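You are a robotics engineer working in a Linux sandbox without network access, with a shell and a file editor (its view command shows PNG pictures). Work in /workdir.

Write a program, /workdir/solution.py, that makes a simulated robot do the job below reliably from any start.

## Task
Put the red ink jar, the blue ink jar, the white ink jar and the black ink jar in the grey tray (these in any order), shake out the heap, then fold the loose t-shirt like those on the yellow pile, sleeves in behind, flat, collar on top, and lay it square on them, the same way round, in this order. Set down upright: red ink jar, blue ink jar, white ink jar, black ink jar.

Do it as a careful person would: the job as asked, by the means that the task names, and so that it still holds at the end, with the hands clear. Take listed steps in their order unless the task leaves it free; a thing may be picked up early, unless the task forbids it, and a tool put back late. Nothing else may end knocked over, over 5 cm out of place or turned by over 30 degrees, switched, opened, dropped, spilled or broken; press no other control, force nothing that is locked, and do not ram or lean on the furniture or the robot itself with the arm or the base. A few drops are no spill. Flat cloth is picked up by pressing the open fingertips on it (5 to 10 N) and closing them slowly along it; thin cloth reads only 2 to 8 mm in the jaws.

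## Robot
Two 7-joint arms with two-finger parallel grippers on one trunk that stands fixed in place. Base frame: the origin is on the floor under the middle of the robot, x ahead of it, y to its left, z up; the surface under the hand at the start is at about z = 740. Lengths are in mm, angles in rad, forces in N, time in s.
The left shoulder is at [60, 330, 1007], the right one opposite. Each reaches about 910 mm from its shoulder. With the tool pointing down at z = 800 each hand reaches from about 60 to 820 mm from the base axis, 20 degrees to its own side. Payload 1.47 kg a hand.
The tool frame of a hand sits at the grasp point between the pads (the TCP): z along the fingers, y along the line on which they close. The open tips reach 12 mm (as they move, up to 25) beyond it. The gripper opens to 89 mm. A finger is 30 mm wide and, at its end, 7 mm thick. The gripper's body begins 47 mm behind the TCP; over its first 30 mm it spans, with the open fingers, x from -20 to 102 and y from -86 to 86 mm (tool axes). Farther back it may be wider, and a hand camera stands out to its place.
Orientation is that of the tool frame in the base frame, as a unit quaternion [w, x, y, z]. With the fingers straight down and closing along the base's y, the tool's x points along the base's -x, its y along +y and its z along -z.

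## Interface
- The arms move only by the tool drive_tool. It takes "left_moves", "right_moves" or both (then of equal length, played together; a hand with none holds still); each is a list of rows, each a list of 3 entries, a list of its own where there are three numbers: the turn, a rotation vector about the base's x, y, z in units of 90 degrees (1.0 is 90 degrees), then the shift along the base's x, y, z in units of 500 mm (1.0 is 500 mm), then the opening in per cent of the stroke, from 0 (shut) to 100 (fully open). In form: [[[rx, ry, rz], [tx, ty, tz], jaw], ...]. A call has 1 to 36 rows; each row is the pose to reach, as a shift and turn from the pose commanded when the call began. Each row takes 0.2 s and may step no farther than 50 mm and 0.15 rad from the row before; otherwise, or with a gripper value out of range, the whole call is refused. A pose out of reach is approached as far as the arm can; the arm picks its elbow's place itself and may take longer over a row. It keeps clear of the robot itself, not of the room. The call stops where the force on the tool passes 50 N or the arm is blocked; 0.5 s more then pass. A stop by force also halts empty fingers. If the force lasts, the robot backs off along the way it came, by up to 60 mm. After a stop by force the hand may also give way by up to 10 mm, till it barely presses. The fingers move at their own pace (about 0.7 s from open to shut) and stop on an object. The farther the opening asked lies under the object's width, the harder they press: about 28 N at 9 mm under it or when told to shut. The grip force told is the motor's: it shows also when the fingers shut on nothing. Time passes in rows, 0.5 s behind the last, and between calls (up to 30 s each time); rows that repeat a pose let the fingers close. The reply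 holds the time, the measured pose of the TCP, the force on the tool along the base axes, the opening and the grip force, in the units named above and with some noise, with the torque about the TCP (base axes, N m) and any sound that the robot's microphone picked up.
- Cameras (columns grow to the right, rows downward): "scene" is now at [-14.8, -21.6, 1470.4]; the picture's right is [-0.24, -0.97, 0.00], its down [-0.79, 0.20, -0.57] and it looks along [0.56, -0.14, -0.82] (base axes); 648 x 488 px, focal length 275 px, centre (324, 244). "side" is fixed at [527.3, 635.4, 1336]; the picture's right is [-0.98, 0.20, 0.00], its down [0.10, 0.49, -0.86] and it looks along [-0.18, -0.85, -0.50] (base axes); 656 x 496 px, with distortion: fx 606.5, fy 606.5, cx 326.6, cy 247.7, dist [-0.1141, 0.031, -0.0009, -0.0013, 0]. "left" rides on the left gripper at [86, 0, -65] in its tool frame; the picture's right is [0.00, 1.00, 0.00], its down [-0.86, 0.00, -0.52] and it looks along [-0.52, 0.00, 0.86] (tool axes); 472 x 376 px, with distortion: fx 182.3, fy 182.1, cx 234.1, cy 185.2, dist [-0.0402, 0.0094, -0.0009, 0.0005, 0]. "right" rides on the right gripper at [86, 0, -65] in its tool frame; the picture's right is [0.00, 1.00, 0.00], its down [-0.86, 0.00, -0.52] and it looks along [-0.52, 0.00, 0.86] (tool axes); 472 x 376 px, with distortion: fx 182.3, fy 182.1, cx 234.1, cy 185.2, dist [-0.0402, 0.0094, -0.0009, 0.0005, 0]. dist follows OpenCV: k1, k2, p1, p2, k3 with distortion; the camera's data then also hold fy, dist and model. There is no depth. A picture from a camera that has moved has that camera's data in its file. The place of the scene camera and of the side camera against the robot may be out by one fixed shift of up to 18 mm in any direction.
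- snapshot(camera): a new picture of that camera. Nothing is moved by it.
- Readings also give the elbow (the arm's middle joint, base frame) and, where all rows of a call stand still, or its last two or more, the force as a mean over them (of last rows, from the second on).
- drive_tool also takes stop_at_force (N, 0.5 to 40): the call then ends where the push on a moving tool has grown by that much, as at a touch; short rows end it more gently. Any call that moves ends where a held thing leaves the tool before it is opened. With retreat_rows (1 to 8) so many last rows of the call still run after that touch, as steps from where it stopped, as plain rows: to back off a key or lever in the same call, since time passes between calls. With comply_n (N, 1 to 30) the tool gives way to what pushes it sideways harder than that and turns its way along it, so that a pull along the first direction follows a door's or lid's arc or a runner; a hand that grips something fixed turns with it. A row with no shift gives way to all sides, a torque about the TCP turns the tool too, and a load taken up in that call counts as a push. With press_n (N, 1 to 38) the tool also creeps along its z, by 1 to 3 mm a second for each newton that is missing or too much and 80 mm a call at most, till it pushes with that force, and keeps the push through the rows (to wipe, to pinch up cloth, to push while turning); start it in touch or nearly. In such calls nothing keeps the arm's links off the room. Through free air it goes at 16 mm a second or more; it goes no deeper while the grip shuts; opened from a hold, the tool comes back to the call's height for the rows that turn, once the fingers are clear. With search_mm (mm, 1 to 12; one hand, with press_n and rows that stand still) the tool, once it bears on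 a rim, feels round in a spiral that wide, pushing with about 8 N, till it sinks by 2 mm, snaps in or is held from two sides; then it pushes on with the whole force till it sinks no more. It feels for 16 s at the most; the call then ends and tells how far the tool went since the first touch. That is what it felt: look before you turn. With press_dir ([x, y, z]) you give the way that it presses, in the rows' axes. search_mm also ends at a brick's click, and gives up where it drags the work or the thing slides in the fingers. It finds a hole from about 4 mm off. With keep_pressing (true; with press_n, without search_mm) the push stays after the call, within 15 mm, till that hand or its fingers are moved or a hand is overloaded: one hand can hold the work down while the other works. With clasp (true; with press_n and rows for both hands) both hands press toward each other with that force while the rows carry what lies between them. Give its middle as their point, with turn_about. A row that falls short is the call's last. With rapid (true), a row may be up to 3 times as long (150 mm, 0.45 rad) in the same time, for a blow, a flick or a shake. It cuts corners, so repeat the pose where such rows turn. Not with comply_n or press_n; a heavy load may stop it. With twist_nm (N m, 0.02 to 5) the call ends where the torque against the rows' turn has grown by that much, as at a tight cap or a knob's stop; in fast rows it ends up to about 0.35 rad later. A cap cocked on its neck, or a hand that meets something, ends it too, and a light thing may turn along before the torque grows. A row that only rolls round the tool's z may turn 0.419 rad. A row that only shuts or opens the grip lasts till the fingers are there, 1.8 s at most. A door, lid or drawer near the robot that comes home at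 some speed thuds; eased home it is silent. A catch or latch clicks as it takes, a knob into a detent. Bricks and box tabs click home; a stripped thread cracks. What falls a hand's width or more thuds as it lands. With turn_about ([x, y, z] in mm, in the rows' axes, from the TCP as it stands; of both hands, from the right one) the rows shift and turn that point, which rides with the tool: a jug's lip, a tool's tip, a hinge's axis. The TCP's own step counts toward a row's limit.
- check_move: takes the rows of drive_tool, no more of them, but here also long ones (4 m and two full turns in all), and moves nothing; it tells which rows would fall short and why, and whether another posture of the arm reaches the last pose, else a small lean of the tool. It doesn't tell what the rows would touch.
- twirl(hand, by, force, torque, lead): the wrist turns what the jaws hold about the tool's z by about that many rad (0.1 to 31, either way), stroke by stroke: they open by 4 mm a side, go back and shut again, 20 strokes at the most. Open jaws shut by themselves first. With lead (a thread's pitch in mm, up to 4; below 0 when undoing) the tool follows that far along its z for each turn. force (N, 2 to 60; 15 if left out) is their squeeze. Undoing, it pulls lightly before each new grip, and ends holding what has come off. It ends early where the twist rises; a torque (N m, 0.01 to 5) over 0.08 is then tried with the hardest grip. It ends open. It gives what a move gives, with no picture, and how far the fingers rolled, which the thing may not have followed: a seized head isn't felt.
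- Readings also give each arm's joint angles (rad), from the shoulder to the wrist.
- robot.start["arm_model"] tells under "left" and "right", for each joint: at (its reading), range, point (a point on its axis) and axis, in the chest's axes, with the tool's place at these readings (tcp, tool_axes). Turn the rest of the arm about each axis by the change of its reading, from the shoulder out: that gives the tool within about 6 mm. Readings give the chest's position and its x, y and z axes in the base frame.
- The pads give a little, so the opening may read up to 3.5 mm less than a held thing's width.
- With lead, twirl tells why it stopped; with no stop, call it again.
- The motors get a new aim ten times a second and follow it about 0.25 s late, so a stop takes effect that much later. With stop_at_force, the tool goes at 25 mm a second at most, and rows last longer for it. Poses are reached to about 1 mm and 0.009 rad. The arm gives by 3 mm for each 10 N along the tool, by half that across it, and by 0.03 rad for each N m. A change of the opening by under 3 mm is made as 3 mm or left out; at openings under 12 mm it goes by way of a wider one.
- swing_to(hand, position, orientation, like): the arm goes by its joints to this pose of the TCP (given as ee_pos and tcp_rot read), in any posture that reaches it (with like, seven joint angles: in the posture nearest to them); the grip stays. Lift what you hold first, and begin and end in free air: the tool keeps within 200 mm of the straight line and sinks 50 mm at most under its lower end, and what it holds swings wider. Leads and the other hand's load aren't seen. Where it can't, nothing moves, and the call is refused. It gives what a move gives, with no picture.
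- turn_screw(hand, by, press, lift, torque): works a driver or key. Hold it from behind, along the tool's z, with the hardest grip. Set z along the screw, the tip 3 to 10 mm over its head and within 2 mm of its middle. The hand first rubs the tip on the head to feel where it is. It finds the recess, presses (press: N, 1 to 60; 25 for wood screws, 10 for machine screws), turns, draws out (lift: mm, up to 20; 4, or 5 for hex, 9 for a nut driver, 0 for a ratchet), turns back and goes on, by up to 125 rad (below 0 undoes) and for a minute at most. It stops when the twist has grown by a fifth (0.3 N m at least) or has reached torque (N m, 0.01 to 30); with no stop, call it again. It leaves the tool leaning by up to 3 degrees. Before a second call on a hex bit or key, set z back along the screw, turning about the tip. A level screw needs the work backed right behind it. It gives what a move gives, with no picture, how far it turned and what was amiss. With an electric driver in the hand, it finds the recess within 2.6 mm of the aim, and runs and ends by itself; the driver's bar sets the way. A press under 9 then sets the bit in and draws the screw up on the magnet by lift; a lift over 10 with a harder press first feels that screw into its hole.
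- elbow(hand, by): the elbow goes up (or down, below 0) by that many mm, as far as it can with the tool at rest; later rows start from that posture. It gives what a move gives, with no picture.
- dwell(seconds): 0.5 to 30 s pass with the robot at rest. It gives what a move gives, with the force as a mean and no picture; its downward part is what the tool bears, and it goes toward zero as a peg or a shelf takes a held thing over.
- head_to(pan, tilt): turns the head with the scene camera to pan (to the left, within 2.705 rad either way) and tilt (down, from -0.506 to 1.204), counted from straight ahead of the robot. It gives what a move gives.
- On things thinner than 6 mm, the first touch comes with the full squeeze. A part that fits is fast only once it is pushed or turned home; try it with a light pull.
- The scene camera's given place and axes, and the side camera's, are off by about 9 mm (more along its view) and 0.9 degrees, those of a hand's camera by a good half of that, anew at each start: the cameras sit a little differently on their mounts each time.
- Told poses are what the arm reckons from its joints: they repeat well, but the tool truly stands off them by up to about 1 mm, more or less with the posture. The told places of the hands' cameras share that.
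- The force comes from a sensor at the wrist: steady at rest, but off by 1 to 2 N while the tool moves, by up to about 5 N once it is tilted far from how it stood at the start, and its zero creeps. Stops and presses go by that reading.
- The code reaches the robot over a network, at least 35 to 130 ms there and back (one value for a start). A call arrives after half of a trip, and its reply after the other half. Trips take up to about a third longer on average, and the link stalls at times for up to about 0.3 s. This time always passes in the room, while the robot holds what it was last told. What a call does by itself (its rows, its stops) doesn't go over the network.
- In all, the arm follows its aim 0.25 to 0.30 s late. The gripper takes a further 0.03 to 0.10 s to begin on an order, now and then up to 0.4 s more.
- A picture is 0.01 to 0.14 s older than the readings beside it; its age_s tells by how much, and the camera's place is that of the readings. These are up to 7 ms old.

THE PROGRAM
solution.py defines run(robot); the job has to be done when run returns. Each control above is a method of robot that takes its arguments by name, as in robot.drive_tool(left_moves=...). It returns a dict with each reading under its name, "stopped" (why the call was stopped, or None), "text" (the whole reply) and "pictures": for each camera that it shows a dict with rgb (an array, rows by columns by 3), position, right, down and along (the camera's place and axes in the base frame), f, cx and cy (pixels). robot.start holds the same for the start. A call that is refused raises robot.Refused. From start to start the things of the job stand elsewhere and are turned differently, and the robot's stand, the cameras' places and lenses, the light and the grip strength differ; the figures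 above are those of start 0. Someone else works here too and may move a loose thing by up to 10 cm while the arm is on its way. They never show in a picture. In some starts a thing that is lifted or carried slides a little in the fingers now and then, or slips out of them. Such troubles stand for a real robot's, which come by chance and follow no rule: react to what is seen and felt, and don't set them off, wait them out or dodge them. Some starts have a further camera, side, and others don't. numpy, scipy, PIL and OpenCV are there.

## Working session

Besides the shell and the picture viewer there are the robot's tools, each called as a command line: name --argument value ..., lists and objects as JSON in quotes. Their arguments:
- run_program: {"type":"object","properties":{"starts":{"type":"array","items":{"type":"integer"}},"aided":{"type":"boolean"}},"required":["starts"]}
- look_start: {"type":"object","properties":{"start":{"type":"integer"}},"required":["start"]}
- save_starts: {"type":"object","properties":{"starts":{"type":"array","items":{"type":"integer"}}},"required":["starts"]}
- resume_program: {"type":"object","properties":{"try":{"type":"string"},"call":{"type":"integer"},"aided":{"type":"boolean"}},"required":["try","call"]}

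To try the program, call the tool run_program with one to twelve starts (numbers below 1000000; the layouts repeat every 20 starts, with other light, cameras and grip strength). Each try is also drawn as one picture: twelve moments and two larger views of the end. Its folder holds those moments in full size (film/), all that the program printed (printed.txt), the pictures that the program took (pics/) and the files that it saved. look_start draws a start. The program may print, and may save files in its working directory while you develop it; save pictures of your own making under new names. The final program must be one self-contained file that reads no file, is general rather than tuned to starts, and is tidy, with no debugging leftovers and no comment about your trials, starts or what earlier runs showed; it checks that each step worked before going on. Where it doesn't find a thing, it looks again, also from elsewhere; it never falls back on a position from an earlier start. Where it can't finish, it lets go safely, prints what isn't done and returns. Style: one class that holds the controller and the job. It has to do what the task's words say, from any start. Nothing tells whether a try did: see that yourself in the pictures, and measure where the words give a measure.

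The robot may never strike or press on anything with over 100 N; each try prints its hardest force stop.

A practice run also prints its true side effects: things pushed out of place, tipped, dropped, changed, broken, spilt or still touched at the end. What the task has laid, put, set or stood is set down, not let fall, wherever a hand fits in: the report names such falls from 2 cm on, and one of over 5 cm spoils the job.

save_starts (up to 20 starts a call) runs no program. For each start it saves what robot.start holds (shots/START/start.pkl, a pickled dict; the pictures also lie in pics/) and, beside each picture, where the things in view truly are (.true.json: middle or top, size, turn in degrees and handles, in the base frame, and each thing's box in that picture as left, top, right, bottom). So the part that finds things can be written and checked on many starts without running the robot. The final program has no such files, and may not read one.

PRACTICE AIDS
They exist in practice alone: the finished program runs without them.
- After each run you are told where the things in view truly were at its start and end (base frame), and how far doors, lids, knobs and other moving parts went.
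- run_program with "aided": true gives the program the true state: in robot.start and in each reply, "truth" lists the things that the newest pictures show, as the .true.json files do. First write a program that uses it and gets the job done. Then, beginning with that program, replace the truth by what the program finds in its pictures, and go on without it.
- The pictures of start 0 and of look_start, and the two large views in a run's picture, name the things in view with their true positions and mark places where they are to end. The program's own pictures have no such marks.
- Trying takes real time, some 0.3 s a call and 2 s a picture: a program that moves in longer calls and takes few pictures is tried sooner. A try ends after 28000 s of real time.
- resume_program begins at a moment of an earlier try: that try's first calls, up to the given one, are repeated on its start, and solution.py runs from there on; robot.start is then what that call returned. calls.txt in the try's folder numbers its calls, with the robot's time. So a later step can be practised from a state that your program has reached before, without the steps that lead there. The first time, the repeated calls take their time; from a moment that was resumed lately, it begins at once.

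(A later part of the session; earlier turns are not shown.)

View /tmp/a.png

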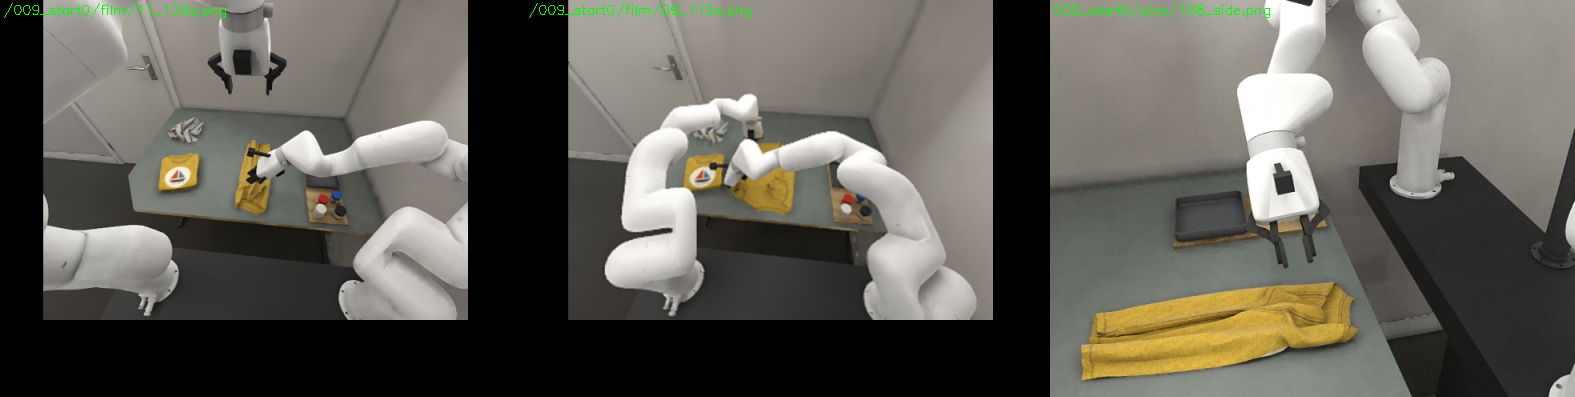

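```bash
cd /workdir; wc -l src/*.py dev/*.py; cat src/a_head.py src/b_vision.py
```

```text
  178 src/a_head.py
  156 src/b_vision.py
  146 src/c_jars.py
   67 src/d_pile.py
  191 src/e_shake.py
  160 src/f_fold.py
   61 dev/base0.py
  119 dev/base1.py
   30 dev/cam.py
    4 dev/ed.py
   74 dev/exp.py
   45 dev/hook.py
   40 dev/kin.py
   28 dev/mock.py
   13 dev/mont.py
    3 dev/params.py
   16 dev/stages.py
   19 dev/t_mock.py
    7 dev/view.py
   42 dev/x.py
 1399 total
"""Put four ink jars in the tray, shake out a t-shirt, fold it and lay it on the pile.

Lengths are in mm and angles in degrees, in the robot's base frame.  A pose is the
array [x, y, z, yaw, lean_x, lean_y, jaw]: the TCP, the turn about the vertical (at 180
the fingers close along y and the camera is on the far side), how far the fingers lean
from straight down toward +x and +y, and the opening.
"""
import cv2
import numpy as np
from scipy.optimize import least_squares
from scipy.spatial.transform import Rotation

HANDS = ("left", "right")
SIDE = {"left": 1, "right": -1}
TABLE_GUESS = 740.0
JAW_OPEN = 89.0
FAST = 140.0
PIXEL = 1.5
SHOULDER = (60.0, 330.0)
TIP_TO_WRIST = 325.0
REACH = 702.0

JAR_COLOURS = ("red", "blue", "white", "black")
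JAR_RADIUS = 21.0
LID_HEIGHT = 60.0
TRAY_HALF = 75.0
TRAY_FLOOR = 13.0
TRAY_RIM = 34.0
SLOT_OFFSET = 35.0

HEM_WIDTH = (280.0, 350.0)
SHIRT_LENGTH = (400.0, 450.0)


class Job:
    """The controller of both arms, the perception and the steps of the job."""

    def __init__(self, robot):
        self.robot = robot
        self.state = dict(robot.start)
        self.aim = {hand: self.measured(hand, 0.0, JAW_OPEN) for hand in HANDS}
        self.table = dict.fromkeys(HANDS, TABLE_GUESS)
        self.mount = {hand: np.zeros(6) for hand in HANDS}
        self.pile = None
        self.lane = 75.0

    # ------------------------------------------------------------------ geometry

    @staticmethod
    def unit(vector):
        return np.asarray(vector, float) / np.linalg.norm(vector)

    @staticmethod
    def heading(angle):
        return np.array([np.cos(np.radians(angle)), np.sin(np.radians(angle))])

    @staticmethod
    def bearing(vector):
        return np.degrees(np.arctan2(vector[1], vector[0]))

    @staticmethod
    def left_of(vector):
        return np.array([-vector[1], vector[0]])

    @staticmethod
    def orientation(yaw, lean_x, lean_y):
        lean = Rotation.from_rotvec([lean_y, -lean_x, 0], degrees=True)
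        return lean * Rotation.from_euler("yz", [180, yaw], degrees=True)

    @staticmethod
    def tip_length(jaw):
        """How far the fingertips reach beyond the TCP at an opening."""
        return np.interp(jaw, [0, 15, 30, 45, 60, 75, 89], [25.2, 25.7, 25.4, 24.1, 21.4, 17.6, 12.7])

    def yaw_along(self, direction, near):
        """The yaw nearest to `near` at which the fingers close along a direction."""
        return near + (self.bearing(direction) - near + 180) % 180 - 90

    @staticmethod
    def pose(x, y, z, yaw=180.0, lean=(0, 0), jaw=0.0):
        return np.array([x, y, z, yaw, *lean, jaw], float)

    def tips_at(self, hand, xy, height, yaw, lean=(0, 0), jaw=0.0):
        """The pose with the fingertips over xy and their lowest corner at a height over the table."""
        axes = self.orientation(yaw, *lean).as_matrix()
        reach = axes[:, 2] * self.tip_length(jaw)
        corner = abs(axes[2, 0]) * 13 + abs(axes[2, 1]) * (jaw / 2 + 5)
        return self.pose(*(xy - reach[:2]), self.table[hand] + height + corner - reach[2], yaw, lean, jaw)

    def reach_lean(self, hand, xy, line, lean=(0, 0)):
        """A lean, added to along a line as far as the arm needs it to reach a place on the table."""
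        offset = xy - np.multiply(SHOULDER, [1, SIDE[hand]])
        leans = [lean + line * np.sign(line @ offset) * more for more in range(0, 33, 2)]
        return next((each for each in leans if np.linalg.norm(offset - TIP_TO_WRIST * np.sin(np.radians(each))) < REACH),
                    leans[-1])

    def shifted(self, hand, dx=0.0, dy=0.0, dz=0.0, jaw=None):
        pose = self.aim[hand] + [dx, dy, dz, 0, 0, 0, 0]
        if jaw is not None:
            pose[6] = jaw
        return pose

    # -------------------------------------------------------------------- motion

    def measured(self, hand, near_yaw, jaw):
        w, x, y, z = self.state[f"{hand}_tcp_rot"]
        turn = Rotation.from_quat([x, y, z, w])
        fingers = turn.apply([0, 0, 1])
        level = max(np.hypot(*fingers[:2]), 1e-9)
        lean = fingers[:2] / level * np.degrees(np.arctan2(level, -fingers[2]))
        yaw = -(self.orientation(0, *lean).inv() * turn).as_rotvec(degrees=True)[2]
        return self.pose(*self.state[f"{hand}_ee_pos"], near_yaw + (yaw - near_yaw + 180) % 360 - 180, lean, jaw)

    def move(self, paths, step=45.0, **options):
        """Drive the hands together through their lists of poses; True if they got to the end."""
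        rapid = step > 50
        turn_step = 22.0 if rapid else 7.5
        tracks = {hand: [self.aim[hand]] for hand in paths}
        for goals in zip(*paths.values()):
            legs = {hand: goal - tracks[hand][-1] for hand, goal in zip(paths, goals)}
            rows = max(max(np.linalg.norm(leg[:3]) / step, np.linalg.norm(leg[3:6]) / turn_step)
                       for leg in legs.values())
            rows = max(1, int(np.ceil(rows - 1e-6)))
            for hand, leg in legs.items():
                tracks[hand] += list(tracks[hand][-1] + np.outer(np.arange(1, rows + 1) / rows, leg))
        if rapid:
            options["rapid"] = True
        length = len(next(iter(tracks.values())))
        return all(self.play({hand: track[first:first + 36] for hand, track in tracks.items()}, options)
                   for first in range(1, length, 36))

    def play(self, tracks, options):
        moves = {}
        for hand, track in tracks.items():
            undo = self.orientation(*self.aim[hand][3:6]).inv()
            moves[f"{hand}_moves"] = [[((self.orientation(*pose[3:6]) * undo).as_rotvec() / (np.pi / 2)).tolist(),
                                       ((pose[:3] - self.aim[hand][:3]) / 500).tolist(),
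                                       float(np.clip(100 * pose[6] / JAW_OPEN, 0, 100))] for pose in track]
        self.state.update(self.robot.drive_tool(**moves, **options))
        now = {hand: self.measured(hand, (self.aim[hand][3] + track[-1][3]) / 2, track[-1][6])
               for hand, track in tracks.items()}
        arrived = not self.state["stopped"] and all(
            np.linalg.norm(now[hand][:3] - track[-1][:3]) < 13 and np.linalg.norm(now[hand][3:6] - track[-1][3:6]) < 6
            for hand, track in tracks.items())
        for hand, track in tracks.items():
            self.aim[hand] = track[-1].copy() if arrived else now[hand]
        return arrived

    def opening(self, hand):
        return self.state[f"{hand}_opening"]

    def holds_cloth(self, hands):
        return all(self.opening(hand) > 0.6 for hand in hands)

    def rest_pose(self, hand):
        return self.pose(430, 45 + SIDE[hand] * 295, self.table[hand] + 260, jaw=self.aim[hand][6])

    def clear_path(self, hand, goal, height=120):
        """Two poses that take a hand up clear of the things on the table and then to a goal."""
        return [self.shifted(hand, dz=max(0, self.table[hand] + height - self.aim[hand][2])), goal]

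    def park(self):
        return self.move({hand: self.clear_path(hand, self.rest_pose(hand)) for hand in HANDS}, FAST)

    def feel_table(self, spots):
        """Touch bare places of the table to learn its height as each arm reckons it."""
        self.move({hand: [self.tips_at(hand, xy, 150, 180), self.tips_at(hand, xy, 22, 180)]
                   for hand, xy in spots.items()}, FAST)
        for hand in spots:
            self.table[hand] = self.touch(hand, 50) or self.table[hand]

    def touch(self, hand, depth):
        """Lower the shut fingers till they touch and lift them again; the height of what they met, or None."""
        touched = not self.move({hand: [self.shifted(hand, dz=-depth)]}, 3, stop_at_force=3)
        height = self.aim[hand][2] - self.tip_length(0) + 0.1 * self.state[f"{hand}_ft_force"][2]
        self.move({hand: [self.shifted(hand, dz=40)]})
        return height if touched else None

    # -------------------------------------------------------------------- vision

    def snapshot(self, camera):
        reply = self.robot.snapshot(camera=camera)
        self.state.update(reply)
        picture = dict(reply["pictures"][camera], mount=self.mount.get(camera, np.zeros(6)))
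        picture["free"] = np.ones(picture["rgb"].shape[:2], np.uint8)
        if camera in HANDS:
            self.mask_gripper(picture, camera)
        return picture

    def mask_gripper(self, picture, hand):
        """Mark the pixels that the hand's own fingers and body may cover."""
        gap = self.opening(hand) / 2
        tip = self.tip_length(2 * gap) + 6
        parts = [[(x, side * y, z) for x in (-18, 18)
                  for y, z in ((gap - 5, tip), (gap + 13, tip), (gap - 5, -30), (gap + 24, -30))] for side in (1, -1)]
        parts.append([(x, y, z) for x in (-20, 24) for y in (-90, 90) for z in (-30, -50)])
        pose = self.measured(hand, 0, 0)
        for part in parts:
            pixels = self.project(picture, pose[:3] + self.orientation(*pose[3:6]).apply(part))
            cv2.fillConvexPoly(picture["free"], cv2.convexHull(pixels.astype(np.int32)), 0)

    def viewpoint(self, hand, xy, height, yaw=180.0, lean=(0, 0)):
        """The pose that has a hand's camera over xy at a height over the table."""
        offset = self.orientation(yaw, *lean).apply([86, 0, -65])
        return self.pose(*(np.array([*xy, self.table[hand] + height]) - offset), yaw, lean, JAW_OPEN)

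    def look_from(self, hand, pose):
        """Take a picture from a pose, with the other hand out of the way."""
        self.move({each: self.clear_path(each, pose if each == hand else self.rest_pose(each)) for each in HANDS}, FAST)
        self.move({hand: [pose]})
        return self.snapshot(hand)

    @staticmethod
    def camera_frame(picture):
        """A camera's place and axes (as rows), with the correction of its mount."""
        axes = np.array([picture["right"], picture["down"], picture["along"]], float)
        shift, turn = picture["mount"][:3], picture["mount"][3:]
        return picture["position"] + shift @ axes, Rotation.from_rotvec(turn, degrees=True).as_matrix() @ axes

    def project(self, picture, points):
        place, axes = self.camera_frame(picture)
        local = (points - place) @ axes.T
        depth = np.maximum(local[..., 2], 1e-3)
        x, y = np.clip(local[..., 0] / depth, -3, 3), np.clip(local[..., 1] / depth, -3, 3)
        k1, k2, p1, p2, k3 = picture.get("dist", np.zeros(5))
        r2 = x * x + y * y
        gain = 1 + r2 * (k1 + r2 * (k2 + r2 * k3))
        x, y = x * gain + 2 * p1 * x * y + p2 * (r2 + 2 * x * x), y * gain + p1 * (r2 + 2 * y * y) + 2 * p2 * x * y
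        return np.stack([picture["f"] * x + picture["cx"], picture.get("fy", picture["f"]) * y + picture["cy"]], -1)

    def top_view(self, picture, z, centre, half):
        """Resample a picture on a level plane.  Returns the colours, where they are valid,
        and the base xy of each cell; columns run along x and rows along y."""
        ticks = np.arange(-half, half + PIXEL / 2, PIXEL)
        xy = np.stack(np.meshgrid(centre[0] + ticks, centre[1] + ticks), -1)
        pixels = self.project(picture, np.dstack([xy, np.full(xy.shape[:2], z)])).astype(np.float32)
        valid = cv2.remap(picture["free"], pixels, None, cv2.INTER_NEAREST) > 0
        rgb = cv2.remap(np.asarray(picture["rgb"], np.float32), pixels, None, cv2.INTER_LINEAR,
                        borderMode=cv2.BORDER_REPLICATE)
        return cv2.GaussianBlur(rgb, (0, 0), 0.8), valid, xy

    @staticmethod
    def disc(radius):
        size = 2 * int(round(radius / PIXEL)) + 1
        return cv2.getStructuringElement(cv2.MORPH_ELLIPSE, (size, size))

    @staticmethod
    def colour_masks(rgb):
        """Where a view is yellow, red, blue, white or black, judged against the table's grey."""
        red, green, blue = np.moveaxis(rgb, -1, 0)
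        high, low = rgb.max(-1), rgb.min(-1)
        greyish = (high - low < 0.28 * high) & (high > 45)
        grey = np.median(rgb[greyish].mean(-1)) if greyish.any() else 110.0
        return {
            "yellow": (green - blue > 0.43 * green + 4) & (green > 0.58 * red) & (red > 0.95 * green),
            "red": (red > 1.75 * green + 8) & (red > 1.6 * blue + 8),
            "blue": (blue > 1.55 * red + 10) & (blue > 1.15 * green),
            "white": (low > min(1.3 * grey, 215)) & (high - low < 0.25 * high),
            "black": (high < 0.8 * grey) & (high - low < 0.35 * high + 4),
        }

    def cloth_pieces(self, picture, z, centre, half, leave_out=None):
        """The pieces of yellow cloth in a picture, largest first, each with its outline and its print."""
        rgb, valid, xy = self.top_view(picture, z, centre, half)
        masks = self.colour_masks(rgb)
        cloth = (masks["yellow"] & valid).astype(np.uint8)
        if leave_out is not None:
            cv2.fillConvexPoly(cloth, np.round((leave_out - xy[0, 0]) / PIXEL).astype(np.int32), 0)
        cloth = cv2.morphologyEx(cloth, cv2.MORPH_OPEN, self.disc(4))
        printed = (masks["white"] | masks["red"] | masks["blue"]) & valid
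        printed &= cv2.morphologyEx(cloth, cv2.MORPH_CLOSE, self.disc(70)) > 0
        cloth = cv2.morphologyEx(cloth | printed, cv2.MORPH_CLOSE, self.disc(3))
        pieces = []
        for contour in cv2.findContours(cloth, cv2.RETR_EXTERNAL, cv2.CHAIN_APPROX_NONE)[0]:
            area = cv2.contourArea(contour, oriented=True) * PIXEL ** 2
            if abs(area) < 8000:
                continue
            inside = cv2.drawContours(np.zeros_like(cloth), [contour], 0, 1, cv2.FILLED) > 0
            cells = contour[::1 if area > 0 else -1, 0]
            piece = {"outline": xy[cells[:, 1], cells[:, 0]], "area": abs(area), "centre": xy[inside].mean(0),
                     "cut": not valid[cv2.dilate(inside.astype(np.uint8), self.disc(3)) > 0].all(),
                     "print": xy[inside & printed]}
            for colour in ("red", "blue"):
                piece[colour] = xy[inside & masks[colour]]
            pieces.append(piece)
        return sorted(pieces, key=lambda piece: -piece["area"])

    def calibrate(self, hand, centre, z, find_marks):
        """Correct a hand camera's mount from several views of two marks that lie at a known height near a place."""
        self.mount[hand] = np.zeros(6)
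        pictures, pixels, points = [], [], None
        for yaw, offset, height, lean in ((90, (-60, -50), 200, (0, -12)), (135, (130, -40), 270, (0, 0)),
                                          (180, (-40, 110), 230, (22, 0)), (225, (150, 20), 280, (0, 0)),
                                          (270, (-40, 100), 210, (0, -5))):
            pose = self.viewpoint(hand, centre + offset, z - self.table[hand] + height, yaw, lean)
            picture = self.look_from(hand, pose)
            marks = find_marks(picture)
            if marks is not None:
                points = np.c_[marks, [z, z]]
                pictures.append(picture)
                pixels.append(self.project(picture, points))
        if len(pictures) < 4:
            return False

        def misfit(values):
            mount, marks = values[:6], np.c_[values[6:10].reshape(2, 2), [values[10]] * 2]
            errors = [self.project(dict(picture, mount=mount), marks) - seen for picture, seen in zip(pictures, pixels)]
            return np.r_[np.ravel(errors) / 0.4, mount / [4, 4, 4, 0.4, 0.4, 0.4], (values[10] - z) / 2]

        fit = least_squares(misfit, np.r_[np.zeros(6), points[:, :2].ravel(), z])
        self.log('  calib', hand, len(pictures), round(z, 1), fit.x.round(2), np.abs(fit.fun).max().round(2))
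        if np.abs(fit.fun).max() > 6:
            return False
        self.mount[hand] = fit.x[:6]
        return True

    @staticmethod
    def profile(outline, origin, along, across, first, last):
        """For stations every 5 mm along an axis: the station and the outline's least and greatest offset."""
        stations, offsets = (outline - origin) @ along, (outline - origin) @ across
        rows = []
        for station in np.arange(first, last + 1, 5.0):
            near = offsets[np.abs(stations - station) < 1.5]
            if len(near):
                rows.append([station, near.min(), near.max()])
        return np.array(rows).reshape(-1, 3).T

    @staticmethod
    def fit_line(stations, offsets):
        """Slope and intercept of a line, little swayed by outliers."""
        fit = least_squares(lambda line: line[0] * stations + line[1] - offsets, [0, np.median(offsets)],
                            loss="cauchy", f_scale=2.0)
        return fit.x
```

```bash
cd /workdir; cat src/d_pile.py src/e_shake.py
```

```text
    # ---------------------------------------------------------------------- pile

    @staticmethod
    def shows_print(piece):
        return min(len(piece["red"]), len(piece["blue"])) * PIXEL ** 2 > 150

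    def find_pile(self):
        """The rough place of the pile: the piece of cloth that shows the most of a print."""
        for spot in ((520, 330), (520, 120), (680, 400), (420, 500)):
            picture = self.look_from("left", self.viewpoint("left", np.add(spot, [60, 0]), 420, lean=(10, 0)))
            pieces = [piece for piece in self.cloth_pieces(picture, self.table["left"] + 35, spot, 400)
                      if self.shows_print(piece) and not piece["cut"]]
            if pieces:
                return max(pieces, key=lambda piece: len(piece["print"]))["centre"]
        return None

    def find_sails(self, picture, centre, z):
        pieces = [piece for piece in self.cloth_pieces(picture, z, centre, 170) if self.shows_print(piece)]
        return [pieces[0][colour].mean(0) for colour in ("red", "blue")] if pieces else None

    def rectangle(self, piece, ahead):
        """The rectangle of a folded shirt whose collar lies roughly toward `ahead`."""
        outline, centre = piece["outline"], piece["centre"]
        stations, right, left = self.profile(outline, centre, ahead, self.left_of(ahead), -75, 65)
        across, near, _ = self.profile(outline, centre, self.left_of(ahead), ahead, -60, 60)
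        slope = np.mean([self.fit_line(stations, right)[0], self.fit_line(stations, left)[0],
                         -self.fit_line(across, near)[0]])
        ahead = self.unit(ahead + slope * self.left_of(ahead))
        aside = self.left_of(ahead)
        _, right, left = np.median(self.profile(outline, centre, ahead, aside, -75, 65), 1)
        _, near, far = self.profile(outline, centre, aside, ahead, -70, 70)
        near, far = np.median(near), np.percentile(far, 85)
        return {"centre": centre + aside * (left + right) / 2 + ahead * (near + far) / 2, "ahead": ahead,
                "width": left - right, "length": far - near}

    def folded_shirt(self, centre, z):
        """Look straight down on a folded shirt that shows its print, and measure it."""
        for offset in ((25, 0), (-20, 40), (70, -40)):
            picture = self.look_from("left", self.viewpoint("left", centre + offset, 330, lean=(12, 0)))
            pieces = [piece for piece in self.cloth_pieces(picture, z, centre, 250)
                      if self.shows_print(piece) and not piece["cut"]]
            if pieces:
                piece = min(pieces, key=lambda piece: np.linalg.norm(piece["centre"] - centre))
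                ahead = self.heading(self.bearing(piece["red"].mean(0) - piece["blue"].mean(0)) - 90)
                return dict(piece, **self.rectangle(piece, self.rectangle(piece, ahead)["ahead"]))
        return None

    def measure_pile(self):
        """Feel the pile's height, correct the left camera on its print, and measure it."""
        for _ in range(3):
            centre = self.find_pile()
            if centre is None:
                return False
            self.move({"left": [self.tips_at("left", centre, 75, 180)]}, FAST)
            top = self.touch("left", 65)
            if top and self.calibrate("left", centre, top, lambda picture: self.find_sails(picture, centre, top)):
                self.pile = self.folded_shirt(centre, top - 8)
            if self.pile:
                self.pile["top"] = top
                return True
        return False

    def pile_footprint(self, margin):
        ahead = self.pile["ahead"] * (self.pile["length"] / 2 + margin)
        aside = self.left_of(self.pile["ahead"]) * (self.pile["width"] / 2 + margin)
        return self.pile["centre"] + np.array([ahead + aside, ahead - aside, -ahead - aside, aside - ahead])

    # --------------------------------------------------------- handling of cloth

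    def pinch(self, grasps, jaw=36.0, height=0.0, over=70.0):
        """Press the open fingertips on cloth and close them.  A grasp is the spot where they meet,
        the yaw, the lean, and the side from which one finger sweeps in while the other stays."""
        approach, close = {}, {}
        for hand, (spot, yaw, lean, sweep) in grasps.items():
            start = spot + sweep * jaw / 2
            approach[hand] = [self.tips_at(hand, start, z, yaw, lean, jaw) for z in (over, height + 14)]
            close[hand] = ([self.tips_at(hand, start, z, yaw, lean, jaw) for z in (height + 7, height, height)]
                           + [self.tips_at(hand, spot, height, yaw, lean)] * 3)
        if self.move(approach, FAST) and self.move(close) and self.holds_cloth(grasps):
            return True
        self.let_go(dict.fromkeys(grasps, np.zeros(2)))
        return False

    def edge_grasp(self, hand, edge, outward, near_yaw, bite=18.0):
        lean = self.reach_lean(hand, edge, self.left_of(outward))
        return edge - outward * bite, self.yaw_along(outward, near_yaw), lean, outward

    def let_go(self, ways, jaw=30.0):
        """Open the fingers and draw each hand away to the side on which the cloth's edge is to fall."""
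        paths = {}
        for hand, way in ways.items():
            opened = self.shifted(hand, *(way * jaw / 2), 2, jaw)
            away = self.shifted(hand, *(way * (jaw / 2 + 14)), 25, jaw)
            paths[hand] = [opened, opened, away, away + [0, 0, 45, 0, 0, 0, 0]]
        self.move(paths)

    def look_at_shirt(self, z=3.0):
        """The loose shirt as seen from above, or None."""
        for offset in ((0, 0), (-70, 0), (70, -60), (20, 110)):
            spot = np.array([550, self.lane]) + offset
            picture = self.look_from("left", self.viewpoint("left", spot, 530, lean=(11, 0)))
            pieces = self.cloth_pieces(picture, self.table["left"] + z, spot, 420, self.pile_footprint(12))
            if pieces and not pieces[0]["cut"]:
                return pieces[0]
        return None

    # --------------------------------------------------------------- shaking out

    def corners(self, outline):
        """Indices of the convex corners of an outline that runs counter-clockwise."""
        before = np.roll(outline, 24, 0) - outline
        after = np.roll(outline, -24, 0) - outline
        angle = (self.bearing(before.T) - self.bearing(after.T)) % 360
        sharpest = np.min([np.roll(angle, shift) for shift in range(-14, 15)], 0)
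        return np.flatnonzero((angle == sharpest) & (angle < 130))

    def find_hem(self, shirt):
        """The hem's two corners, counter-clockwise, if it lies free: a straight edge between square corners."""
        outline = shirt["outline"]
        corners = self.corners(outline)
        best, hem = 1.0, None
        for first in corners:
            rolled = np.roll(outline, -first, 0)
            for last in (corners - first) % len(outline):
                chord = rolled[last] - rolled[0]
                if not HEM_WIDTH[0] < np.linalg.norm(chord) < HEM_WIDTH[1]:
                    continue
                inward = self.left_of(self.unit(chord))
                bow = np.abs((rolled[:last] - rolled[0]) @ inward).max()
                sides = (rolled[-40] - rolled[0], rolled[(last + 40) % len(rolled)] - rolled[last])
                skew = max(np.degrees(np.arccos(np.clip(self.unit(side) @ inward, -1, 1))) for side in sides)
                if max(bow / 28, skew / 35) < best:
                    best, hem = max(bow / 28, skew / 35), (rolled[0], rolled[last])
        return hem

    def shirt_frame(self, origin, along, **sizes):
        """A shirt's frame: the hem's middle, the way to the collar, and the way across toward the robot's left."""
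        along = self.unit(along)
        return dict(sizes, origin=origin, along=along, across=self.left_of(along) * np.sign(along[0]))

    def flat_frame(self, shirt, hem):
        """The frame of a shirt that lies open, with its half width and its length; else None."""
        frame = self.shirt_frame(np.mean(hem, 0), self.left_of(hem[1] - hem[0]))
        stations, low, high = self.profile(shirt["outline"], frame["origin"], frame["along"], frame["across"], 15, 200)
        if len(stations) < 35:
            return None
        slope, offset = self.fit_line(stations, (low + high) / 2)
        frame = self.shirt_frame(self.place(frame, offset, 0), frame["along"] + slope * frame["across"],
                                 half=np.median(high - low) / 2)
        frame["length"] = ((shirt["outline"] - frame["origin"]) @ frame["along"]).max()
        _, low, high = self.profile(shirt["outline"], frame["origin"], frame["along"], frame["across"], 15, frame["length"] - 80)
        whole = min(-low.max(), high.min()) > frame["half"] - 16 and 2 * frame["half"] > HEM_WIDTH[0] + 25
        return frame if whole and SHIRT_LENGTH[0] < frame["length"] < SHIRT_LENGTH[1] else None

    def between_hands(self, x, z, half, lean=0.0, y=None):
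        """Poses of both hands that hold an edge level across the lane."""
        y = self.lane if y is None else y
        return {hand: self.pose(x, y + SIDE[hand] * half, self.table[hand] + z, self.aim[hand][3], (lean, 0))
                for hand in HANDS}

    def sweep(self, stages, step):
        return self.move({hand: [stage[hand] for stage in stages] for hand in HANDS}, step)

    def spread_by_ends(self, shirt):
        """Take the two ends of the heap, stretch and shake the shirt between them, and lay it down."""
        hull = cv2.convexHull(shirt["outline"].astype(np.float32))[:, 0].astype(float)
        spans = np.linalg.norm(hull[:, None] - hull, axis=-1)
        ends = sorted(hull[list(np.unravel_index(spans.argmax(), spans.shape))], key=lambda xy: -xy[1])
        outward = self.unit(ends[0] - ends[1])
        grasps = {hand: self.edge_grasp(hand, end, SIDE[hand] * outward, 180, bite=38) for hand, end in zip(HANDS, ends)}
        if not self.pinch(grasps, jaw=45, height=3, over=130):
            return False
        half = max(spans.max() / 2 - 30, 110)
        raised = {hand: self.pose(560, self.lane + SIDE[hand] * half, self.table[hand] + 300, 180, (10, 0))
                  for hand in HANDS}
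        self.sweep([raised], 80)
        self.move(
            {hand: [self.shifted(hand, dy=SIDE[hand] * (260 - half))] for hand in HANDS}, 5, stop_at_force=4)
        half = (self.aim["left"][1] - self.aim["right"][1]) / 2 - 5
        high, low = self.between_hands(650, 390, half, 25), self.between_hands(650, 330, half, 25)
        lay = [self.between_hands(640 - 40 * i, 340 - 43.3 * i, half, 25 - 25 * i / 6) for i in range(7)]
        self.sweep([high, high, low, high, high] + lay + [self.between_hands(x, z, half) for x, z in ((375, 57), (350, 35))], 80)
        self.let_go({hand: np.array([0, SIDE[hand]]) for hand in HANDS})
        return True

    def take_hem(self, hem, left_first):
        """Pinch the hem's corners, with yaws that square up when the hem comes to lie across the lane."""
        corners = dict(zip(HANDS, hem if left_first else hem[::-1]))
        line = self.unit(corners["left"] - corners["right"])
        outward = -self.left_of(self.unit(hem[1] - hem[0]))
        turn = self.bearing(line) - 90
        turn = (turn + 180) % 360 - 180
        grasps = {}
        for hand, corner in corners.items():
            grasps[hand] = self.edge_grasp(hand, corner - SIDE[hand] * line * 14, outward, (90 if turn > 25 else 270) + turn)
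        return self.pinch(grasps), turn

    def shake_by_hem(self, hem, left_first):
        """Hang the shirt from its hem and shake it.  Lay it face down, by drawing it toward the side of its print."""
        taken, turn = self.take_hem(hem, left_first)
        if not taken:
            return
        half = np.linalg.norm(hem[1] - hem[0]) / 2 - 13
        middle = np.mean(hem, 0)
        yaws = {hand: self.aim[hand][3] for hand in HANDS}
        self.sweep([self.hem_poses(middle + (np.array([500, self.lane]) - middle) * part, 30 + 200 * part, half,
                                   turn * (1 - part), {hand: yaws[hand] - turn for hand in HANDS})
                    for part in (0.25, 0.5, 0.75, 1)], 90)
        high, low = self.between_hands(400, 490, half, 10), self.between_hands(400, 450, half, 10)
        self.sweep([high, low, high, high], 90)
        way = -1 if self.faces_robot() else 1
        self.shot('hanging')
        stations = [(377, 480), (353, 470), (330, 460), (330, 460), (340, 442), (350, 425), (385, 397)]
        if self.P.get('prelay'):
            stations = [(460, 480), (520, 460), (520, 460), (500, 420), (450, 370), (400, 320), (340, 250), (340, 250), (340, 330), (335, 400), (330, 460)] + stations[3:]
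        if way < 0:
            stations = [(630, 490), (580, 490), (520, 490)] + ([] if self.P.get('prelay') else [(460, 490), (410, 490)]) + stations
        stations += [(420 + 270 * i / 7, 370 - 295 * i / 7) for i in range(8)] + [(712, 53), (735, 32)]
        stages = []
        for x, z in stations:
            x = x if way > 0 else 1090 - x
            lean = 10 + 28 * np.clip((np.hypot(x - 60, z + 30) - 660) / 190, 0, 1) * (way < 0)
            stages.append(self.between_hands(x - 0.4 * (lean - 10), z, half, lean))
        self.sweep(stages, 90)
        self.let_go(dict.fromkeys(HANDS, np.array([way, 0.0])))

    def hem_poses(self, middle, z, half, turn, yaws):
        """Poses of both hands on a hem that is turned by an angle from lying across the lane."""
        line = self.heading(90 + turn)
        return {hand: self.pose(*(middle + SIDE[hand] * half * line), self.table[hand] + z, yaws[hand] + turn)
                for hand in HANDS}

    def faces_robot(self):
        """Whether the head's camera sees the print on the shirt that hangs between the hands."""
        picture = self.snapshot("scene")
        x, z = self.aim["left"][0], self.aim["left"][2]
        ys, zs = np.meshgrid(self.lane + np.arange(-100, 100, 2.0), z - np.arange(180, 420, 2.0))
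        pixels = self.project(picture, np.dstack([np.full_like(ys, x), ys, zs])).astype(np.float32)
        masks = self.colour_masks(cv2.remap(np.asarray(picture["rgb"], np.float32), pixels, None, cv2.INTER_LINEAR))
        return masks["red"].sum() + masks["blue"].sum() > 40

    def shake_out(self):
        """Work the heap until the shirt lies open, face down and along the lane; returns its frame."""
        for _ in range(8):
            shirt = self.look_at_shirt()
            if shirt is None:
                return None
            hem = self.find_hem(shirt)
            if hem is None:
                self.spread_by_ends(shirt)
                continue
            frame = self.flat_frame(shirt, hem)
            if frame and not self.shows_print(shirt) and abs(frame["along"][0]) > 0.97:
                return shirt, frame
            line = self.unit(hem[0] - hem[1])
            self.shake_by_hem(hem, line[1] > 0 if abs(line[1]) > 0.3 else line[0] < 0)
        return None
```

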